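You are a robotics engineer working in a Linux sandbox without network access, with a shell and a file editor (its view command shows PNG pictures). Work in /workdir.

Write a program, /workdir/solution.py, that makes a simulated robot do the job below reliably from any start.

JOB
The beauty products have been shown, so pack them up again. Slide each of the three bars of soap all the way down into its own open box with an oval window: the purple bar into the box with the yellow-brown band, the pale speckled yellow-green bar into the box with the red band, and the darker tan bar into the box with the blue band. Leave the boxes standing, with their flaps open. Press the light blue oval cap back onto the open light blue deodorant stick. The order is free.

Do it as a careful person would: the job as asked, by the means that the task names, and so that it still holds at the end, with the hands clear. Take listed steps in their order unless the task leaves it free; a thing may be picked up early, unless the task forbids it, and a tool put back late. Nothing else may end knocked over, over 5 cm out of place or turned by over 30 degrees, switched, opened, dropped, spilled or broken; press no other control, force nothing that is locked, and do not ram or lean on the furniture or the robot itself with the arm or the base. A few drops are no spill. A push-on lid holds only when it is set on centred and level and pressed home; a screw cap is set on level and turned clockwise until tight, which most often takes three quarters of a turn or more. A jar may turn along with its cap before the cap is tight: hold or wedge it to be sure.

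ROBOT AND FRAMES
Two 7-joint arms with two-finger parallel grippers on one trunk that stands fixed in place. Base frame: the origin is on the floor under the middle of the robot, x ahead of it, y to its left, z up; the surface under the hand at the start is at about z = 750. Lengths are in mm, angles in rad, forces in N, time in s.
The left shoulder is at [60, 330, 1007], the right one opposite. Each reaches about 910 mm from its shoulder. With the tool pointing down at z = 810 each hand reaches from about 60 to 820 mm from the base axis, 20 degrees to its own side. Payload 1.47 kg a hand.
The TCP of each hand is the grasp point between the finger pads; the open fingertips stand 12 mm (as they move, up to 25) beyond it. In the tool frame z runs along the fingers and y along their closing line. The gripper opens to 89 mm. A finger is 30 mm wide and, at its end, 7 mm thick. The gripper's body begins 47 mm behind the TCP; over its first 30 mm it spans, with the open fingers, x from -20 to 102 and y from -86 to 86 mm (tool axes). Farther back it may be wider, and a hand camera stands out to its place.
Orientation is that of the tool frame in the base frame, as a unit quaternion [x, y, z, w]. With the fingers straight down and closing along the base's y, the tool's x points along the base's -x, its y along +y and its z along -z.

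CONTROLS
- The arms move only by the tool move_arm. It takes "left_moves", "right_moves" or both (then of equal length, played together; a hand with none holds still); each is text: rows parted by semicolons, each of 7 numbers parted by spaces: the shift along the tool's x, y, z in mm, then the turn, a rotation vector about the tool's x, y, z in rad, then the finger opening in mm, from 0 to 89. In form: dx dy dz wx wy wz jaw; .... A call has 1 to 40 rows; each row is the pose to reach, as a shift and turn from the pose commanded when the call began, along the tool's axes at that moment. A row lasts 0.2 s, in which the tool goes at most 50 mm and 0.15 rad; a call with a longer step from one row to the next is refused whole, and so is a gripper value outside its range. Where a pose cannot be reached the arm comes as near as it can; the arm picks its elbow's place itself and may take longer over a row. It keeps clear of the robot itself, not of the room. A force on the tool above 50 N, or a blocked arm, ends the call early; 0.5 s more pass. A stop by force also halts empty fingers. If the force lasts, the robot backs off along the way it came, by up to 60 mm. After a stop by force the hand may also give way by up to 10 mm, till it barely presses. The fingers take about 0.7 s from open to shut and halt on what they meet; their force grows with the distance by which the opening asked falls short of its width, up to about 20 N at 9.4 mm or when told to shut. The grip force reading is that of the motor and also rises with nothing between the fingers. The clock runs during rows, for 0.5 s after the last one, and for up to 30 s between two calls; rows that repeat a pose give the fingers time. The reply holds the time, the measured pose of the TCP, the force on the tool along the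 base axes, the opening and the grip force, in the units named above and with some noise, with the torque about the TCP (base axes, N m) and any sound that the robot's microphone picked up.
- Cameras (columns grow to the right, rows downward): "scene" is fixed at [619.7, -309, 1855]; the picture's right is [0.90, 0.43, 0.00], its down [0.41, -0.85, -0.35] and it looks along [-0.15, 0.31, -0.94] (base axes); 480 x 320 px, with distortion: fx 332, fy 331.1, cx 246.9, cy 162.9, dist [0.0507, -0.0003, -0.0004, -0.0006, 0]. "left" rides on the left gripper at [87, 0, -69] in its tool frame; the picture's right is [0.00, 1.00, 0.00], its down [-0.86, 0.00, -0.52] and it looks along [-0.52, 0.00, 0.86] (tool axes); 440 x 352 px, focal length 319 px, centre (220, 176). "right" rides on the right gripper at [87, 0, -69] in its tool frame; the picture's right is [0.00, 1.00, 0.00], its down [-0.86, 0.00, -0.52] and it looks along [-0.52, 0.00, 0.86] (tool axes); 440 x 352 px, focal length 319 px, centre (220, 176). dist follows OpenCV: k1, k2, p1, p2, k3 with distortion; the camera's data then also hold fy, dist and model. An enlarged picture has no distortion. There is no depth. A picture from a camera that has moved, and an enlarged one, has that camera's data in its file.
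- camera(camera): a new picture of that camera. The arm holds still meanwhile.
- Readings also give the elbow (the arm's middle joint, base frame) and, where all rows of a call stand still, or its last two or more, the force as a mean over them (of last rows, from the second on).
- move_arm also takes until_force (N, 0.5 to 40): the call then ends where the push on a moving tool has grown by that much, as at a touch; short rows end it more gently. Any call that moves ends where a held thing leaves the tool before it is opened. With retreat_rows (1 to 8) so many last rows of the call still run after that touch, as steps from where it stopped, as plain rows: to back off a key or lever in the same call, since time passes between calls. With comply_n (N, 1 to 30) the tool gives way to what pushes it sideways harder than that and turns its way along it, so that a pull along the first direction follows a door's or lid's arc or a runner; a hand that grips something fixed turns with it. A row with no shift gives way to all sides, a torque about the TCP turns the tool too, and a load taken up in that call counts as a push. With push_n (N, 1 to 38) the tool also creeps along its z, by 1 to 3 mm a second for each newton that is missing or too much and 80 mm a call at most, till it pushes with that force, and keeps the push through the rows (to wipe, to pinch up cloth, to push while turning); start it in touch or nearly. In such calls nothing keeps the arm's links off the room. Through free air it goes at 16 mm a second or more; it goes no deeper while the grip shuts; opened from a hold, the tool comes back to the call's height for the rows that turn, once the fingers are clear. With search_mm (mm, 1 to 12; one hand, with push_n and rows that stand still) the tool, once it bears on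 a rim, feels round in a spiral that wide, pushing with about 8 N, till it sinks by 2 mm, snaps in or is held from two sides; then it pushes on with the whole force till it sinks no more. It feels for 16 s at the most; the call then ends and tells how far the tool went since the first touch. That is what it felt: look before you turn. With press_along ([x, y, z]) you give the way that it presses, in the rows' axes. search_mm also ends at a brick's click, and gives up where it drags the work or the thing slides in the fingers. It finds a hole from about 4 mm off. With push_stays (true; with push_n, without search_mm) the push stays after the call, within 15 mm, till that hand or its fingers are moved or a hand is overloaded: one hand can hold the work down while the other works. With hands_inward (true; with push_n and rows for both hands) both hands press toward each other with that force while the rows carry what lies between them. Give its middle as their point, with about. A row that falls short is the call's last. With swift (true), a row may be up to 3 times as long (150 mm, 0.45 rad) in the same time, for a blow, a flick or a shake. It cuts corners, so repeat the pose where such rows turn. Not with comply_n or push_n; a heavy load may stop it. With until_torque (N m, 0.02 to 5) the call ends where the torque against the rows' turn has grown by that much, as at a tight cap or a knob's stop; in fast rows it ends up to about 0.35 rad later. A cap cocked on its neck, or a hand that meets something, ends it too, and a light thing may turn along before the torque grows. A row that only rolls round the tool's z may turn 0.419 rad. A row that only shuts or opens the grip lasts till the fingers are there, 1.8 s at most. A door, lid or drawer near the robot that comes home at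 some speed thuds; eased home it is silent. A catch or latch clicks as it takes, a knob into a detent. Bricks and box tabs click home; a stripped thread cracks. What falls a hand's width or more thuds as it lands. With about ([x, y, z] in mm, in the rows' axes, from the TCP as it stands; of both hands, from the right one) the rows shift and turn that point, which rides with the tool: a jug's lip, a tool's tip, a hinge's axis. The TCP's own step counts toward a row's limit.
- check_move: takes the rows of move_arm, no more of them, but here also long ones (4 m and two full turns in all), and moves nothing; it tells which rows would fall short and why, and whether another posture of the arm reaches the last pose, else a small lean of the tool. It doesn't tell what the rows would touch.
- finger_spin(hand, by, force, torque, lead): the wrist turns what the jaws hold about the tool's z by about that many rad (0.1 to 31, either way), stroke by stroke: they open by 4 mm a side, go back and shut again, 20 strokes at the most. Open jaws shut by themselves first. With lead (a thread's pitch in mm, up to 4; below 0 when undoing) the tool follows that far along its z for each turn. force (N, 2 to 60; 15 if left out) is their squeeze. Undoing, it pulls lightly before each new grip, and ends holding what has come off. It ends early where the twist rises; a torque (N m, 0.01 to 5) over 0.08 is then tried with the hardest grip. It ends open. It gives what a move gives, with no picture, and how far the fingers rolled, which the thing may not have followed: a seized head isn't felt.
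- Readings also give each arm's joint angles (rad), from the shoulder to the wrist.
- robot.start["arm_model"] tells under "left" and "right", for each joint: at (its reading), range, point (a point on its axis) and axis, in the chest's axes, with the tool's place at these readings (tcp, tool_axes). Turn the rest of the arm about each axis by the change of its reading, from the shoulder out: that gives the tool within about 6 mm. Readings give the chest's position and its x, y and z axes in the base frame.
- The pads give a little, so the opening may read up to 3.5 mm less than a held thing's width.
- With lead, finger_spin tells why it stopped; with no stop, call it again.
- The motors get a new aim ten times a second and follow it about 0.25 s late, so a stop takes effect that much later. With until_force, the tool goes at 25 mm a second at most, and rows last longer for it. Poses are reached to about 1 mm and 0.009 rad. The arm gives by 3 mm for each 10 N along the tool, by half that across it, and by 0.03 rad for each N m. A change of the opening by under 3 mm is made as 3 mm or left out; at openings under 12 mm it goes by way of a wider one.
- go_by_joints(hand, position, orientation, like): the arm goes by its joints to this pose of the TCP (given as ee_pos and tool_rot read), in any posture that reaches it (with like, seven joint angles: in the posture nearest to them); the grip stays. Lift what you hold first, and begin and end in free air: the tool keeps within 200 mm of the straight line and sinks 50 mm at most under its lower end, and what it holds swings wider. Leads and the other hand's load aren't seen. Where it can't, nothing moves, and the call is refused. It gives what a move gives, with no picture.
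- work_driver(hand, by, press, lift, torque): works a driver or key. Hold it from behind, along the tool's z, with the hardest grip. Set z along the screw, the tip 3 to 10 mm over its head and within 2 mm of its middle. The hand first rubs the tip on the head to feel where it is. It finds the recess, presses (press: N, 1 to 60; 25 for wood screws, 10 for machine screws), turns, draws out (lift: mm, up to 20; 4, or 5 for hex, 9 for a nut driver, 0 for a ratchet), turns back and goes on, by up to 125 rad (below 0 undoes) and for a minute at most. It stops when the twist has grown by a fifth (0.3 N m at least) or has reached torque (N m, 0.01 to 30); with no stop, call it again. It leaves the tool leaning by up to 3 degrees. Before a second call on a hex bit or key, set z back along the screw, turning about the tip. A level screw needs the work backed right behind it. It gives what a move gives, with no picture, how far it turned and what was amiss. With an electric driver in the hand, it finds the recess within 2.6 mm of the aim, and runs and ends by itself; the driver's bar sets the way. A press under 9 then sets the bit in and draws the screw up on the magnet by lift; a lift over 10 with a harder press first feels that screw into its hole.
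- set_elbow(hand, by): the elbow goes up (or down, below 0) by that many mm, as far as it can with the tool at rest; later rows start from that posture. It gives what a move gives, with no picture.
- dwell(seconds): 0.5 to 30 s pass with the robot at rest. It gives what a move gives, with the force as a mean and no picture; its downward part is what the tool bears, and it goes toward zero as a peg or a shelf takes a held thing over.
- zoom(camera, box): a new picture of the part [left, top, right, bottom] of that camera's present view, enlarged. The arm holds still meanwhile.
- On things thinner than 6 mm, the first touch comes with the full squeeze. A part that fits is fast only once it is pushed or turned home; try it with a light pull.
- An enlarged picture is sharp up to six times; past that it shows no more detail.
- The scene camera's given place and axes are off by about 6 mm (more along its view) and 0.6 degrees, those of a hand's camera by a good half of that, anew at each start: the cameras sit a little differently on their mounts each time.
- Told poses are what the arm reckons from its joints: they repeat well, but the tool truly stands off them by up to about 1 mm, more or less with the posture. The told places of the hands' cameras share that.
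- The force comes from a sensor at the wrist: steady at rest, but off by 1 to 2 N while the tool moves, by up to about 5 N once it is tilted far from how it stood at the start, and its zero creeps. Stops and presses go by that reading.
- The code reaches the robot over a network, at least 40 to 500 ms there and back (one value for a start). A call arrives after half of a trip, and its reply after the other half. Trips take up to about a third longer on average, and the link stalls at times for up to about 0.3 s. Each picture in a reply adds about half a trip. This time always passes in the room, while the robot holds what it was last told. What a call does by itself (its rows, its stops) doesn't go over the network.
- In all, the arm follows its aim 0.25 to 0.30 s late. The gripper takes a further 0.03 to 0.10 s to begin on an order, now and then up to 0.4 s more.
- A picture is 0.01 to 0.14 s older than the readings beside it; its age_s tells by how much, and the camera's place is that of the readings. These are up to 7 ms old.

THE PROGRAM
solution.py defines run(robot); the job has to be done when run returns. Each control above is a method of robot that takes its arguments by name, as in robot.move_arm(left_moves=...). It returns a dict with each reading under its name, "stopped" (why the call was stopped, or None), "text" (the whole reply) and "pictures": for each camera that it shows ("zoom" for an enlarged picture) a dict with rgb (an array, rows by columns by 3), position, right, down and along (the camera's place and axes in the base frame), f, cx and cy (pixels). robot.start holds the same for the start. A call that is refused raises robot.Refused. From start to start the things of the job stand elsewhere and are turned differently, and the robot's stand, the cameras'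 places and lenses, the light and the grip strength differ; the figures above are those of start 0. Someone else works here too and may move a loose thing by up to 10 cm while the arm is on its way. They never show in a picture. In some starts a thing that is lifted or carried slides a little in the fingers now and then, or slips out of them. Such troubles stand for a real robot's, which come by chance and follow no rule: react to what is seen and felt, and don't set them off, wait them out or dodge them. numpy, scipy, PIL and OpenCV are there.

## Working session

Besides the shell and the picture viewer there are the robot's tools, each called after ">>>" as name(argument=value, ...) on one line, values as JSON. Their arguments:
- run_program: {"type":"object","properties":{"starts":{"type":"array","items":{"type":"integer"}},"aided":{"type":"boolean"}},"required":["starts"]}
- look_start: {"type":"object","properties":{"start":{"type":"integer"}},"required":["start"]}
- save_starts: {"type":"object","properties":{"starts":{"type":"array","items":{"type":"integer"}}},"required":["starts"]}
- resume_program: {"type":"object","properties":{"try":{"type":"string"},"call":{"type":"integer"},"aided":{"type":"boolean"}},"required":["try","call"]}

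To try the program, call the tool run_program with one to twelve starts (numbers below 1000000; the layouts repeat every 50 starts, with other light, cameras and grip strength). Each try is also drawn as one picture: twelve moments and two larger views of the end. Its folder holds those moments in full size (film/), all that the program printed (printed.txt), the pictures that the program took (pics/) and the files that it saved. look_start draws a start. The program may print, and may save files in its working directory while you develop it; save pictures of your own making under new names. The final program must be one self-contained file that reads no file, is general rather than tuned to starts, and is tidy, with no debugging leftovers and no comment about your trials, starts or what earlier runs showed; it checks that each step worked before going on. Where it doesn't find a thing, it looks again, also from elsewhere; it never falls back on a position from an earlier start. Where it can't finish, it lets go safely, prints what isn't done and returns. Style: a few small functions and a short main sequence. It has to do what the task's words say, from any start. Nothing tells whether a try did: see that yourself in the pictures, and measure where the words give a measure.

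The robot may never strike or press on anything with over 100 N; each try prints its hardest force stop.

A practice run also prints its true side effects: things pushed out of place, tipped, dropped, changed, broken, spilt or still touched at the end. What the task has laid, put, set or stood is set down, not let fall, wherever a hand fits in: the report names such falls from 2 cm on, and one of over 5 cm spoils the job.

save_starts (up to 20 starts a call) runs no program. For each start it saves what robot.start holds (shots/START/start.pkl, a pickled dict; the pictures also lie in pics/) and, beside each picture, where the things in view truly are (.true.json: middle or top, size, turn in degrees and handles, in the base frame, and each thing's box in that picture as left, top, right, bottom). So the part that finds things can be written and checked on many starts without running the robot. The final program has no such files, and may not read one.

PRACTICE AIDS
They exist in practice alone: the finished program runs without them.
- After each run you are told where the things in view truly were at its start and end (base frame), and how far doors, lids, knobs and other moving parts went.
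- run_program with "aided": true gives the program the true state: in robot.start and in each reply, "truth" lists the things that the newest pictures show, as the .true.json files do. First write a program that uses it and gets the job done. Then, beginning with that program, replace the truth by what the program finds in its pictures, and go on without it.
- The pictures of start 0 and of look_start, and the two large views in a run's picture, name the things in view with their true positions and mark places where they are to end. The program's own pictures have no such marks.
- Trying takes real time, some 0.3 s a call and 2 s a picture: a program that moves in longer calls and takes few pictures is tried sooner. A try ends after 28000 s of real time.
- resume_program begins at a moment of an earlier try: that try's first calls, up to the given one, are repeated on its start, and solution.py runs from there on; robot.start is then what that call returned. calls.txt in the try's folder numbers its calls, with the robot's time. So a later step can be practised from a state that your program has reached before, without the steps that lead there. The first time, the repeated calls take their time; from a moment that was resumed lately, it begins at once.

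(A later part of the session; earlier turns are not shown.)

```bash
cd /workdir; ls; ls src tools; wc -l src/*.py
```

```text
pics
runs
shots
solution.py
src
start0
tools
view
src:
10_head.py
20_shapes.py
30_vision.py
40_arm.py
50_scene.py
60_plan.py
70_act.py

tools:
__pycache__
build.sh
data.py
dev.py
layouts.py
mont.py
plansim.py
reach.py
sol.py
spy.py
truth.py
   90 src/10_head.py
   73 src/20_shapes.py
  200 src/30_vision.py
  155 src/40_arm.py
  156 src/50_scene.py
   85 src/60_plan.py
  168 src/70_act.py
  927 total
```

```bash
cd /workdir; cat src/10_head.py src/20_shapes.py src/30_vision.py
```

```text
"""Put three bars of soap into their boxes and press the cap onto the deodorant stick.

Things are found by fitting their outlines to pictures: roughly in the scene camera, finely in the
hand cameras. Poses are 4 x 4 matrices; a thing's origin is the middle of its foot. Units: mm, rad.
"""
from collections import namedtuple
from copy import copy
from dataclasses import dataclass
from functools import cache, cached_property
from itertools import product

import cv2
import numpy as np
from scipy import ndimage
from scipy.optimize import linear_sum_assignment
from scipy.spatial import Delaunay, cKDTree
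from scipy.spatial.transform import Rotation

TABLE = 750.0
UP = np.array([0.0, 0.0, 1.0])


class Trouble(Exception):
    """A step did not work; the message says which."""


class Dropped(Trouble):
    """The named thing has left the fingers."""


class Replan(Exception):
    """"""


def DEBUG(*args):
    pass


# ---------------------------------------------------------------- geometry

def wrap(angle):
    return (angle + np.pi) % (2 * np.pi) - np.pi


def level(angle):
    return np.array([np.cos(angle), np.sin(angle), 0.0])


def frame(shift=(0, 0, 0), turn=(0, 0, 0)):
    pose = np.eye(4)
    pose[:3, :3], pose[:3, 3] = Rotation.from_rotvec(turn).as_matrix(), shift
    return pose


def standing(x, y, yaw, z=TABLE):
    return frame((x, y, z), UP * yaw)


def raised(pose, by):
    return frame(UP * by) @ pose


def apply(pose, points):
    return points @ pose[:3, :3].T + pose[:3, 3]


def offset(start, end):
    """Shift and rotation vector that lead from one pose to another, in the axes of the first."""
    step = np.linalg.inv(start) @ end
    return np.r_[step[:3, 3], Rotation.from_matrix(step[:3, :3]).as_rotvec()]


def yaw_of(pose):
    return np.arctan2(pose[1, 0], pose[0, 0])


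def apart(a, b):
    return np.linalg.norm(a[:2, 3] - b[:2, 3])


def block(xs, ys, zs):
    return np.stack(np.meshgrid(xs, ys, zs, indexing="ij"), axis=-1).reshape(-1, 3).astype(float)


def filling(corners, step):
    """Points that fill the block round the corners."""
    spans = zip(corners.min(axis=0), corners.max(axis=0))
    return block(*[np.linspace(low, high, int((high - low) / step) + 2) for low, high in spans])


# ---------------------------------------------------------------- the things

@dataclass(eq=False)
class Shape:
    kind: str
    size: tuple    # length, thickness and height as it stands
    layers: list   # convex parts as corner points; a layer hides those after it

    @property
    def top(self):
        """The middle of its bright upper face; that of a box is its flap."""
        return np.array([0, 30.0, 72.0]) if self.kind == "box" else UP * self.size[2]

    @property
    def parts(self):
        return [part for layer in self.layers for part in layer]

    @cached_property
    def points(self):
        return np.vstack([filling(part, 6) for part in self.parts])


def ovals(*sections):
    """A stack of rounded ovals, each given as length, thickness and height."""
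    ring = np.array([level(a)[:2] for a in np.arange(48) * np.pi / 24])
    ring /= np.linalg.norm(ring, 3, axis=1, keepdims=True)
    return np.vstack([np.c_[ring * (length / 2, thick / 2), np.full(48, z)] for length, thick, z in sections])


def soap_shape(length, thick=25.0, height=55.8, radius=2.5):
    ball = np.delete(block(*[(-1, 0, 1)] * 3), 13, axis=0)
    ball *= radius / np.linalg.norm(ball, axis=1, keepdims=True)
    core = block(*[(radius - side / 2, side / 2 - radius) for side in (length, thick, height)])
    corners = np.vstack([corner + ball[(ball * corner >= 0).all(axis=1)] for corner in core])
    return Shape("soap", (length, thick, height), [[corners + UP * height / 2]])


def box_shape(length, thick=30.9, height=66.7):
    """An open box; its flap stands out on the +y side and ends in a tab that points up."""
    ends, sides = np.array([-length / 2, length / 2]), (-thick / 2, thick / 2)
    fold = block(ends, [thick / 2 + 30], [height + 10.3])
    flap = np.vstack([block(ends, [thick / 2], [height]), fold])
    tab = np.vstack([fold, fold + (0, -2.3, 6.7)]) * (1 - 5 / length, 1, 1)
    rim, body = block(ends, sides, [height]), block(ends, sides, (0, height))
    return Shape("box", (length, thick, height), [[flap, tab], [rim], [body]])


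CAP = Shape("cap", (56.3, 28.6, 33.0), [[ovals((56.3, 28.6, 0), (56.3, 28.6, 30.8), (55, 27.3, 32.3), (52, 24.2, 33))]])
STICK = Shape("stick", (56.0, 28.1, 104.0), [[ovals((56, 28.1, 0), (56, 28.1, 78.9)),
                                             ovals((50, 25, 78.9), (50, 25, 96.5), (45.2, 22.6, 100.3), (25, 10, 104))]])

# Each thing's shape, and how much redder than the cloth it looks.
THINGS = {
    "yellow-brown box": (box_shape(87.7), 0.15), "red box": (box_shape(85.2), 0.42), "blue box": (box_shape(87.7), -0.15),
    "stick": (STICK, 0.0),
    "purple soap": (soap_shape(80.1), 0.25), "speckled soap": (soap_shape(77.8), -0.04), "tan soap": (soap_shape(80.1), 0.03),
    "cap": (CAP, 0.0),
}
JOBS = {"purple soap": "yellow-brown box", "speckled soap": "red box", "tan soap": "blue box", "cap": "stick"}
SEAT = {"box": 2.0, "stick": 79.0}   # how high the foot of a soap or of the cap is when it is home


@dataclass(eq=False)
class Thing:
    name: str
    shape: Shape
    pose: np.ndarray

    @property
    def parts(self):
        return [apply(self.pose, part) for part in self.shape.parts]


# ---------------------------------------------------------------- outlines in pictures

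class View:
    """A picture, and the pose of its camera: x right, y down, z along the view."""

    def __init__(self, rgb, pose, focal, centre):
        self.rgb, self.pose, self.focal, self.centre = np.float32(rgb), pose, focal, np.array(centre) - 0.5
        self.open = np.pad(np.ones(np.subtract(rgb.shape[:2], 6), np.uint8), 3)

    def project(self, points):
        local = (points - self.pose[:3, 3]) @ self.pose[:3, :3]
        return self.focal * local[..., :2] / np.maximum(local[..., 2:], 1.0) + self.centre

    def scale(self, point):
        """Pixels for each mm at that point."""
        return self.focal / max((point - self.pose[:3, 3]) @ self.pose[:3, 2], 1.0)

    def shows(self, pixels):
        return sample(self.open, pixels) > 0

    def changed(self, hidden=(), error=np.eye(4)):
        """This view without what the given convex parts hide, and with its camera corrected."""
        view = copy(self)
        view.pose, view.open = self.pose @ error, self.open.copy()
        for part in hidden:
            if ((part - view.pose[:3, 3]) @ view.pose[:3, 2]).min() > 10:
                hull = cv2.convexHull(view.project(part).round().astype(np.int32))
                cv2.fillConvexPoly(view.open, hull, 0)
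                cv2.polylines(view.open, [hull], True, 0, 9)
        return view

    @cached_property
    def edges(self):
        """How steeply the brightness changes to the right and downward, relative to itself."""
        grey = cv2.GaussianBlur(np.log(self.rgb.mean(axis=2) + 30), (0, 0), 1.2)
        return np.dstack([cv2.Sobel(grey, cv2.CV_32F, *way, scale=1 / 8) for way in ((1, 0), (0, 1))])

    @cached_property
    def cloth(self):
        """Where the picture shows the dark, colourless table cloth."""
        rgb = cv2.GaussianBlur(self.rgb, (0, 0), 1.5)
        light = rgb.max(axis=2)
        dark = light < np.percentile(light, 30)
        tint = rgb / (light[..., None] + 10)
        tint -= np.median(tint[dark], axis=0)
        return np.uint8((light < 2 * np.median(light[dark]) + 30) & (np.ptp(tint, axis=2) < 0.15))


def sample(image, pixels):
    grid = np.float32(pixels).reshape(-1, pixels.shape[-2], 2)
    values = cv2.remap(image, grid, None, cv2.INTER_LINEAR, borderMode=cv2.BORDER_REPLICATE)
    return values.reshape(pixels.shape[:-1] + image.shape[2:])


def outline(shape, pose, view, spacing=2.0):
    """Points on the visible outline of a shape, the outline's normals in the picture, and the share seen."""
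    points, normals, walls = [], [], []
    spacing *= view.scale(pose[:3, 3])
    for layer in shape.layers:
        traced = []
        for part in layer:
            part = apply(pose, part)
            part = part[cv2.convexHull(np.float32(view.project(part)), returnPoints=False).ravel()]
            ring = np.vstack([part, part[0]])
            pixels = view.project(ring)
            step = np.diff(pixels, axis=0)
            length = np.hypot(*step.T) + 1e-9
            normal = step[:, ::-1] * (1, -1) / length[:, None]
            along = np.interp(np.arange(0, length.sum(), spacing), np.r_[0, length.cumsum()], np.arange(len(ring)))
            i, t = along.astype(int) % len(part), (along % 1)[:, None]
            traced.append((ring[i] * (1 - t) + ring[i + 1] * t, normal[i]))
            walls.append((normal, (normal * pixels[1:]).sum(axis=1)))
        for spots, normal in traced:
            beside = view.project(spots) + normal
            free = np.all([(beside @ way.T > bound).any(axis=1) for way, bound in walls], axis=0)
            points.append(spots[free])
            normals.append(normal[free])
    points, normals = np.vstack(points), np.vstack(normals)
    seen = view.shows(view.project(points))
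    return points[seen], normals[seen], seen.mean()


def nearest_edges(view, pixels, normals, reach):
    """How far along each normal the best edge lies, in pixels, and how clear it is, from 0 to 1."""
    steps = np.arange(-np.ceil(reach) - 1.5, np.ceil(reach) + 1.6, 0.5)
    spots = pixels[:, None] + steps[:, None] * normals[:, None]
    colours = sum(sample(view.rgb, spots + k * normals[:, None, ::-1] * (1, -1)) for k in (-1, 0, 1)) / 3
    slope = np.sqrt(((colours[:, 4:] - colours[:, :-4]) ** 2).mean(axis=2))
    contrast = slope / (colours[:, 2:-2].mean(axis=2) + 30)
    peak = (slope[:, 1:-1] >= slope[:, :-2]) & (slope[:, 1:-1] >= slope[:, 2:])
    merit = peak * np.sqrt(contrast[:, 1:-1]) * np.exp(-0.5 * (steps[3:-3] / reach) ** 2)
    row, best = np.arange(len(pixels)), merit.argmax(axis=1) + 1
    left, middle, right = (slope[row, best + k] for k in (-1, 0, 1))
    shift = steps[best + 2] + 0.25 * np.clip((left - right) / (left - 2 * middle + right - 1e-6), -1, 1)
    return shift, peak.any(axis=1) * np.clip(contrast[row, best] / 0.2 - 0.3, 0, 1)


# How far a pose may give in a fit: three shifts and three turns.
ON_TABLE = (50, 50, 1.5, 0.004, 0.004, 1.0)
NEARLY_FIXED = (1, 1, 0.3, 0.001, 0.001, 0.01)
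IN_FINGERS = (2.0, 1.0, 1.5, 0.003, 0.02, 0.01)
CAMERA_FIXED = (1e-6,) * 6
CAMERA_LOOSE = (3.5, 3.5, 3.5, 0.005, 0.005, 0.005)
Fit = namedtuple("Fit", "support pose camera_error")


def fit(shape, start, views, slack=ON_TABLE, pivot=None, camera_slack=CAMERA_FIXED, reaches=(5, 4, 3, 2, 1.5, 1, 1)):
    """Pull a pose onto the edges in the views. The support is the share of its outline that ends on edges."""
    pivot = frame(start[:3, 3]) if pivot is None else pivot
    prior, state, inner = 1 / np.r_[slack, camera_slack] ** 2, np.zeros(12), np.linalg.inv(pivot) @ start
    pose, error = start, np.eye(4)
    for reach in reaches:
        matrix, vector, hits = np.diag(prior), -prior * state, []
        for view in (view.changed(error=error) for view in views):
            points, normals, _ = outline(shape, pose, view)
            if len(points) < 12:
                return Fit(0.0, start, np.eye(4))
            scale = view.scale(pose[:3, 3])
            shift, clear = nearest_edges(view, view.project(points), normals, max(reach * scale, 1.5))
            local = apply(np.linalg.inv(view.pose), points)
            push = np.c_[normals, -(normals * local[:, :2]).sum(axis=1) / local[:, 2]] * view.focal / local[:, 2:]
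            own, lever = push @ view.pose[:3, :3].T @ pivot[:3, :3], apply(np.linalg.inv(pivot), points) - state[:3]
            slopes = np.c_[own, np.cross(lever, own), -push, -np.cross(local, push)]
            weight = clear / (1 + (shift / max(0.5 * reach * scale, 0.7)) ** 2) / max(scale, 1) ** 2
            matrix += slopes.T @ (slopes * weight[:, None])
            vector += slopes.T @ (weight * shift)
            hits.append(np.mean(np.sqrt(clear) * (np.abs(shift) < max(0.8 * scale, 0.9))))
        state += np.linalg.solve(matrix, vector)
        pose, error = pivot @ frame(state[:3], state[3:6]) @ inner, frame(state[6:9], state[9:])
    return Fit(np.mean(hits), pose, error)


# ---------------------------------------------------------------- searching the table

GRID = block(np.arange(120, 1080, 4), np.arange(-780, 780, 4), [TABLE]).reshape(240, -1, 3)


def edge_merit(shape, pose, view, shifts):
    """How much of the outline lies on edges, for each shift of the pose."""
    points, normals, seen = outline(shape, pose, view, 6.0)
    if seen < 0.3:
        return np.zeros(len(shifts))
    slope = (sample(view.edges, view.project(points + shifts[:, None])) * normals).sum(axis=2)
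    return np.minimum(np.abs(slope) / 0.15, 1).mean(axis=1) * min(seen + 0.3, 1)


def candidates(shape, view, count=4):
    """The best fits of a standing shape anywhere in a view: its top is a bright patch beside a darker one."""
    spots = GRID + UP * shape.top[2]
    pixels = view.project(spots)
    light = sample(view.rgb.max(axis=2), pixels)
    patch = ndimage.minimum_filter(light, 3) > 1.4 * ndimage.minimum_filter(light, 11) + 30
    spots = spots[patch & view.shows(pixels)]
    cells, found, best = spots[:, 0] // 120 * 100 + spots[:, 1] // 120, [], []
    yaws = np.arange(0, 2 * np.pi if shape.kind == "box" else np.pi, np.pi / 15)
    for near in (spots[cells == cell] for cell in np.unique(cells)):
        middle = near.mean(axis=0)
        poses = [frame(middle, UP * yaw) @ frame(-shape.top) for yaw in yaws]
        merits = np.array([edge_merit(shape, pose, view, near - middle) for pose in poses])
        found += [(merit.max(), shift, poses[merit.argmax()]) for merit, shift in zip(merits.T, near - middle)]
    for _, shift, pose in sorted(found, key=lambda item: -item[0])[:500]:
        if len(best) < count and all(apart(frame(shift) @ pose, other) > 15 for other in best):
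            best.append(frame(shift) @ pose)
    return [fit(shape, pose, [view]) for pose in best]


def clutter(views):
    """Points that fill whatever stands on the cloth: the room that no view sees through."""
    def votes(points):
        pixels = [view.project(points) for view in views]
        return np.sum([[view.shows(at) & (sample(view.cloth, at) == wanted) for wanted in (0, 1)]
                       for view, at in zip(views, pixels)], axis=0)

    solid, clear = votes(GRID)
    labels = ndimage.label(ndimage.binary_opening(clear > solid, iterations=4))[0]
    cloth = np.argwhere(labels == np.bincount(labels[labels > 0]).argmax())
    table = cv2.fillConvexPoly(np.zeros(labels.shape, np.uint8), cv2.convexHull(cloth[:, ::-1].copy()), 1)
    feet, points = ndimage.binary_opening((table > 0) & (2 * solid > clear), iterations=1), []
    for z in range(4, 125, 8):
        solid, clear = votes(GRID + UP * z)
        points.append(GRID[feet & (solid > 3 * clear)] + UP * z)
    return np.vstack(points)


def redness(shape, pose, view):
    """How much redder than the cloth some points of a soap are, or those of a box's end walls and band."""
    eye, points = apply(np.linalg.inv(pose), view.pose[:3, 3]), filling(shape.parts[-1], 6) * 0.8 + UP * 5
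    if shape.kind == "box":
        length, thick, height = shape.size
        end = block([np.sign(eye[0]) * length / 2], np.arange(-12, 13, 3), np.arange(8, 60, 3))
        band = block(np.arange(-40, 41, 2), [-thick / 2], height - np.array([4, 8]))
        points = np.vstack([end[:len(end) * int(abs(eye[0]) > length / 2 + 20)], band[:len(band) * int(eye[1] < -40)]])
    if not len(points):
        return []
    pixels = view.project(apply(pose, points))
    rgb = sample(view.rgb, pixels)
    rgb = rgb[view.shows(pixels) & (rgb.max(axis=1) < 245)]
    return list(np.log((rgb + 1) / np.mean(view.rgb[view.cloth > 0] + 1, axis=0)) @ (1, -1.2, 0.2))
```

```bash
cd /workdir; cat src/40_arm.py src/50_scene.py
```

```text
# ---------------------------------------------------------------- an arm

OPEN = 89.0
CLEAR = TABLE + 133   # hand and load travel above this
MOUNT = frame((87, 0, -69), (0, -0.545, 0)) @ frame(turn=UP * np.pi / 2)   # the camera in the tool frame
FOCAL, PICTURE = 319.0, np.array([440, 352])
HOME = (0.1, 430, 0.35)


def tool_pose(position, heading, lean):
    """Fingers down, then leant toward the heading, which is the side that the camera is on."""
    return frame(position, UP * heading) @ frame(turn=(0, -lean, 0)) @ frame(turn=(np.pi, 0, 0))


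def heading_of(tool):
    return np.arctan2(tool[..., 0, 1], -tool[..., 1, 1])


def fingertip(jaw):
    """How far the fingers reach beyond the TCP: they swing on links of 55 mm."""
    return np.sqrt(55 ** 2 - (jaw / 2 - 9) ** 2) - 30


def fingers(jaw):
    """The two fingers as convex parts in the tool frame."""
    end = fingertip(jaw)
    finger = np.vstack([block((-15, 15), (0, 7), [end]), block((-15, 15), (0, 12), [end - 42])]) + (0, jaw / 2, 0)
    return [finger, finger * (1, -1, 1)]


@cache
def hand(jaw):
    """Points that fill fingers, links, body, camera and wrist, in the tool frame."""
    blocks = [((-15, 15), (-jaw / 2 - 25, jaw / 2 + 25), (-47, -28)), ((-20, 20), (-jaw / 2 - 41, jaw / 2 + 41), (-77, -47)),
              ((-38, 38), (-55, 55), (-160, -65)), ((-62, -38), (-25, 25), (-122, -85)), ((38, 105), (-18, 18), (-105, -69)),
              ((-40, 40), (-40, 40), (-200, -160)), ((-121, -30), (-45, 45), (-280, -215))]
    return np.vstack([filling(finger, 7) for finger in fingers(jaw)] + [filling(block(*b), 15) for b in blocks])


class Arm:
    def __init__(self, robot, side):
        self.robot, self.side, self.sign = robot, side, 1 if side == "left" else -1
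        self.shoulder = np.array(robot.start["chest position"]) + (60, 330 * self.sign, 0)
        self.take_in(robot.start)
        self.aim, self.jaw = self.pose, OPEN
        self.other, self.parked = None, False
        self.camera_error, self.calibrated = np.eye(4), False
        self.load = None   # the thing held, posed in the tool frame

    def take_in(self, reply):
        self.reply = reply
        self.pose = frame(self.read("ee_pos"), Rotation.from_quat(self.read("tool_rot")).as_rotvec())

    def read(self, name):
        return self.reply[f"{self.side}_{name}"]

    def bearing(self, tool):
        return np.arctan2(tool[..., 1, 3] - self.shoulder[1], tool[..., 0, 3] - self.shoulder[0])

    def twist(self, tool):
        """About how far the last joint is turned in that pose."""
        return wrap(heading_of(tool) - self.bearing(tool))

    def strain(self, tools):
        """How awkward these tool poses are for the arm; infinite where it cannot take them."""
        along = tools[..., :3, 2]
        flange = tools[..., :3, 3] - 247 * along
        reach = flange - self.shoulder
        axial = (reach * along).sum(axis=-1)
        wrist = np.hypot(axial, np.linalg.norm(reach - axial[..., None] * along, axis=-1) - 76)
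        twist, lean = np.abs(self.twist(tools)), np.arccos(np.clip(-along[..., 2], -1, 1))
        free = (flange[..., 0] > 170) & (np.hypot(reach[..., 0], reach[..., 1]) > 230)
        fine = free & (wrist < 636) & (twist < 2.4) & (lean < 1.1) & (np.abs(tools[..., 2, 1]) < 0.3)
        return np.where(fine, 0.05 * twist ** 2 * (1 + 3 * lean) + (np.maximum(wrist - 590, 0) / 70) ** 2, np.inf)

    def outpost(self, bearing, distance, lean):
        """A pose high over the table; the bearing counts outward."""
        x, y, _ = self.shoulder + distance * level(bearing * self.sign)
        return tool_pose((x, y, 1220), bearing * self.sign, lean)

    def above(self, tool):
        """That pose, raised till hand and load clear what stands on the table."""
        points = np.vstack([hand(self.jaw), *(self.load.parts if self.load else [])])
        return raised(tool, max(CLEAR - apply(tool, points)[:, 2].min(), 0))

    def steps(self, goals, stride):
        """Poses a row apart along the goals; the hand turns the way that keeps the wrist off its limit."""
        start, joint = self.aim, self.read("joint angles")[6] * self.sign
        twist = joint + wrap(self.twist(start) - joint)
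        for goal in goals:
            swing = self.twist(goal) - twist + wrap(self.bearing(goal) - self.bearing(start))
            shift, tilt = goal[:3, 3] - start[:3, 3], offset(frame(turn=UP * swing) @ start, goal)[3:]
            count = int(max(np.linalg.norm(shift) / stride, np.hypot(swing, np.linalg.norm(tilt)) / 0.13)) + 1
            for t in np.arange(1, count + 1) / count:
                pose = frame(turn=UP * swing * t) @ start @ frame(turn=tilt * t)
                pose[:3, 3] = start[:3, 3] + shift * t
                yield pose
            start, twist = goal, self.twist(goal)

    def play(self, poses, **options):
        jaw = 0 if self.load else self.jaw
        rows = ";".join(" ".join(f"{v:.4f}" for v in (*offset(self.aim, pose), jaw)) for pose in poses)
        self.take_in(self.robot.move_arm(**{f"{self.side}_moves": rows}, **options))
        arrived = not self.reply["stopped"] and np.linalg.norm(offset(poses[-1], self.pose)[:3]) < 8
        self.aim = poses[-1] if arrived else self.pose
        if self.load and abs(self.read("gripper_width") + 1 - self.jaw) > 5:
            raise Dropped(self.load.name)
        return arrived

    def move(self, *goals, stride=46.0, **options):
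        """Go through the goals; tells whether the tool got to the last one."""
        poses = list(self.steps(goals, stride))
        return all(self.play(poses[i:i + 40], **options) for i in range(0, len(poses), 40))

    def travel(self, goal):
        """Go up, across and down to the goal, with the other arm out of the way."""
        if not self.other.parked:
            self.other.parked = True
            self.other.go(self.other.outpost(*HOME))
        self.parked = False
        self.go(goal)

    def go(self, goal):
        if not self.move(self.above(self.aim), self.above(goal), goal):
            raise Trouble(f"the {self.side} arm did not get where it was sent")

    def set_jaw(self, jaw):
        self.jaw, self.load = jaw, None
        self.play([self.aim])

    def cover(self, tool):
        """The parts that ride in front of the camera."""
        return [apply(tool, part) for part in fingers(self.jaw) + (self.load.parts if self.load else [])]

    def look(self, points=None):
        """A picture from the hand's camera, enlarged round the given points, with the fingers masked."""
        if points is None:
            picture = self.robot.camera(camera=self.side)["pictures"][self.side]
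        else:
            pixels = np.clip(planned_view(self.pose @ MOUNT @ self.camera_error).project(points), 0, PICTURE)
            half = np.clip(((np.ptp(pixels, axis=0) / 2 + 25) / PICTURE).max(), 0.1, 0.5) * PICTURE
            middle = np.clip((pixels.min(axis=0) + pixels.max(axis=0)) / 2, half, PICTURE - half)
            box = [int(v) for v in np.r_[middle - half, middle + half].round()]
            picture = self.robot.zoom(camera=self.side, box=box)["pictures"]["zoom"]
        axes = np.column_stack([picture[key] for key in ("right", "down", "along")])
        camera = frame(picture["position"], Rotation.from_matrix(axes).as_rotvec())
        self.pose = camera @ np.linalg.inv(MOUNT)
        view = View(picture["rgb"], camera, picture["f"], (picture["cx"], picture["cy"]))
        return view.changed([apply(self.pose, finger) for finger in fingers(self.jaw)], self.camera_error)


def planned_view(camera):
    return View(np.zeros((*PICTURE[::-1], 1)), camera, FOCAL, PICTURE / 2)


# ---------------------------------------------------------------- finding the things

SWEEPS = [[(-0.8, 450, 0.45), (-0.45, 700, 0.6), (0.15, 700, 0.6), HOME],
          [(-0.4, 480, 0.1), (-0.7, 620, 0.6), (-0.15, 620, 0.75), (0.4, 560, 0.45)]]


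class Scene:
    """The things found so far, by name, and points that fill everything else on the table."""

    def __init__(self):
        self.things, self.clutter, self.sweeps = {}, np.zeros((0, 3)), 0

    def others(self, *things):
        return [thing for thing in self.things.values() if thing.name not in [t.name for t in things if t]]

    def parts(self, *but):
        return [part for thing in self.others(*but) for part in thing.parts]

    def obstacles(self, *but):
        return cKDTree(np.vstack([self.clutter] + [apply(t.pose, t.shape.points) for t in self.others(*but)]))

    def taken(self, pose, *but):
        return any(apart(pose, thing.pose) < 25 for thing in self.others(*but))


def best_vantage(arm, thing, scene, tools, liking):
    """Of some tool poses the one that shows the thing best, and its merit."""
    merits = liking - 0.3 * arm.strain(np.array(tools))
    for i in np.flatnonzero(np.isfinite(merits)):
        view = planned_view(tools[i] @ MOUNT).changed(arm.cover(tools[i]) + scene.parts(thing, arm.load))
        merits[i] += outline(thing.shape, thing.pose, view, 6.0)[2]
    return merits.max(), tools[merits.argmax()]


def slant_views(arm, thing):
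    """Tool poses from which the camera looks down on the thing at a slant."""
    middle = apply(thing.pose, UP * thing.shape.size[2] / 2)
    for turn, (lean, slant) in product(np.arange(-1.6, 1.7, 0.4), [(0.05, -0.45), (0.9, 0.45), (1.05, 0.75)]):
        heading = arm.bearing(thing.pose) + turn
        tool = tool_pose((0, 0, CLEAR + 30), heading, lean)
        eye = (tool @ MOUNT)[:3, 3]
        shift = middle - eye - level(heading) * (eye[2] - middle[2]) * np.tan(slant)
        yield frame(shift * (1, 1, 0)) @ tool


def inspect(arms, thing, scene):
    """Look at a thing from two sides. That gives its pose, its redness and the error of that hand's camera."""
    choices = [(arm, list(slant_views(arm, thing))) for arm in arms]
    arm, tools = max(choices, key=lambda choice: np.isfinite(choice[0].strain(np.array(choice[1]))).sum())
    views, fits, liking = [], [], np.zeros(len(tools))
    for _ in range(2):
        merit, tool = best_vantage(arm, thing, scene, tools, liking)
        if merit < -5:
            return None
        arm.travel(tool)
        views.append(arm.look(np.vstack(thing.parts)).changed(scene.parts(thing)))
        fits.append(max([fit(thing.shape, thing.pose, views[-1:])] + candidates(thing.shape, views[-1], 3),
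                        key=lambda found: found.support))
        if fits[-1].support < 0.55:
            return None
        thing.pose = fits[-1].pose
        liking = 0.5 * np.abs(np.sin(0.8 * wrap(heading_of(np.array(tools)) - heading_of(tool))))
    between = frame((fits[0].pose - fits[1].pose)[:3, 3] / 2) @ thing.pose
    found = fit(thing.shape, between, views, camera_slack=np.array(CAMERA_LOOSE) * (0.4 if arm.calibrated else 1),
                reaches=(6, 5, 4, 3, 2, 1.5, 1, 1))
    DEBUG("inspect", arm.side, thing, views, fits, found)
    if found.support < 0.7:
        return None
    thing.pose, arm.camera_error, arm.calibrated = found.pose, arm.camera_error @ found.camera_error, True
    tints = [tint for view in views for tint in redness(thing.shape, thing.pose, view.changed(error=found.camera_error))]
    return np.median(tints) if tints else np.nan


def guesses(shape, views):
    """Poses at which a shape may stand, the best supported first."""
    fits = sorted((found for view in views for found in candidates(shape, view)), key=lambda found: -found.support)
    rated = []
    for found in fits[:20]:
        near = [view for view in views if outline(shape, found.pose, view)[2] > 0.7]
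        supports = sorted((fit(shape, found.pose, [view]).support for view in near), reverse=True)
        rated.append((np.mean((supports + [0.7, 0.0])[:2]), found.pose))
    return [pose for support, pose in sorted(rated, key=lambda item: -item[0]) if support > 0.55]


def find(arms, scene, names, views):
    """Find the named things, which are of one kind, and tell them apart by their colour."""
    shape, found, tried = THINGS[names[0]][0], [], []
    for pose in guesses(shape, views):
        if len(found) < len(names) and not scene.taken(pose) and all(apart(pose, other) > 25 for other in tried):
            tried.append(pose)
            thing = Thing(f"thing {len(found)}", shape, pose)
            tint = inspect(arms, thing, scene)
            if tint is not None and not scene.taken(thing.pose):
                scene.things[thing.name] = thing
                found.append((thing, tint))
    misfit = np.array([[(tint - THINGS[name][1]) ** 2 for name in names] for _, tint in found]).reshape(-1, len(names))
    for i, j in zip(*linear_sum_assignment(np.nan_to_num(misfit))):
        scene.things[names[j]] = Thing(names[j], THINGS[names[j]][0], scene.things.pop(found[i][0].name).pose)
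        DEBUG("found", scene.things[names[j]], found[i][1])


def survey(arms, scene, wanted):
    """Sweep the table with both hand cameras, find the wanted things, and map the rest."""
    views = []
    for arm in arms:
        arm.jaw = OPEN
        for post in SWEEPS[scene.sweeps % 2]:
            arm.travel(arm.outpost(*post))
            views.append((arm, arm.camera_error, arm.look()))
    scene.sweeps += 1
    for kind in ("box", "stick", "soap", "cap"):
        names = [name for name in wanted if THINGS[name][0].kind == kind]
        if names:
            find(arms, scene, names, [view for _, _, view in views])
    scene.clutter = clutter([view.changed(scene.parts(), np.linalg.inv(error) @ arm.camera_error)
                             for arm, error, view in views])


def look_at(arm, thing, scene):
    """Measure the load's pose in the fingers, and fit the thing in the same picture."""
    view = arm.look(np.vstack(thing.parts + arm.cover(arm.pose)[2:]))
    if arm.load:
        held = fit(arm.load.shape, arm.pose @ arm.load.pose, [view], IN_FINGERS, arm.pose @ frame(UP * 15),
                   reaches=(8, 6, 4, 3, 2, 1.5, 1, 1))
        DEBUG("held", arm, view, held)
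        if held.support > 0.5:
            arm.load.pose = np.linalg.inv(arm.pose) @ held.pose
    return view.changed(arm.cover(arm.pose)[2:] + scene.parts(thing, arm.load))


def locate(arm, thing, scene, tool):
    """Measure a thing's pose anew from near that tool pose, and follow the thing if it has been moved."""
    offsets = block((-150, -100, -50, 0, 50), (-60, 0, 60), [0])
    start = thing.pose
    for _ in range(3):
        near = arm.above(frame((thing.pose - start)[:3, 3]) @ tool)
        tools = [frame(apply(frame(turn=UP * heading_of(near)), shift)) @ near for shift in offsets]
        merit, vantage = best_vantage(arm, thing, scene, tools, -np.linalg.norm(offsets, axis=1) / 700)
        if merit < -5:
            raise Trouble(f"the {thing.name} is out of the {arm.side} hand's reach")
        arm.travel(vantage)
        view = look_at(arm, thing, scene)
        found = fit(thing.shape, thing.pose, [view])
        DEBUG("locate", arm, thing, view, found)
        if found.support > 0.65:
            thing.pose = found.pose
            return view
        view = arm.look().changed(arm.cover(arm.pose) + scene.parts(thing, arm.load))
        fits = [found for found in candidates(thing.shape, view) if found.support > 0.7]
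        if not fits:
            break
        thing.pose = max(fits, key=lambda found: found.support).pose
    del scene.things[thing.name]
    raise Trouble(f"the {thing.name} is not where it was")
```

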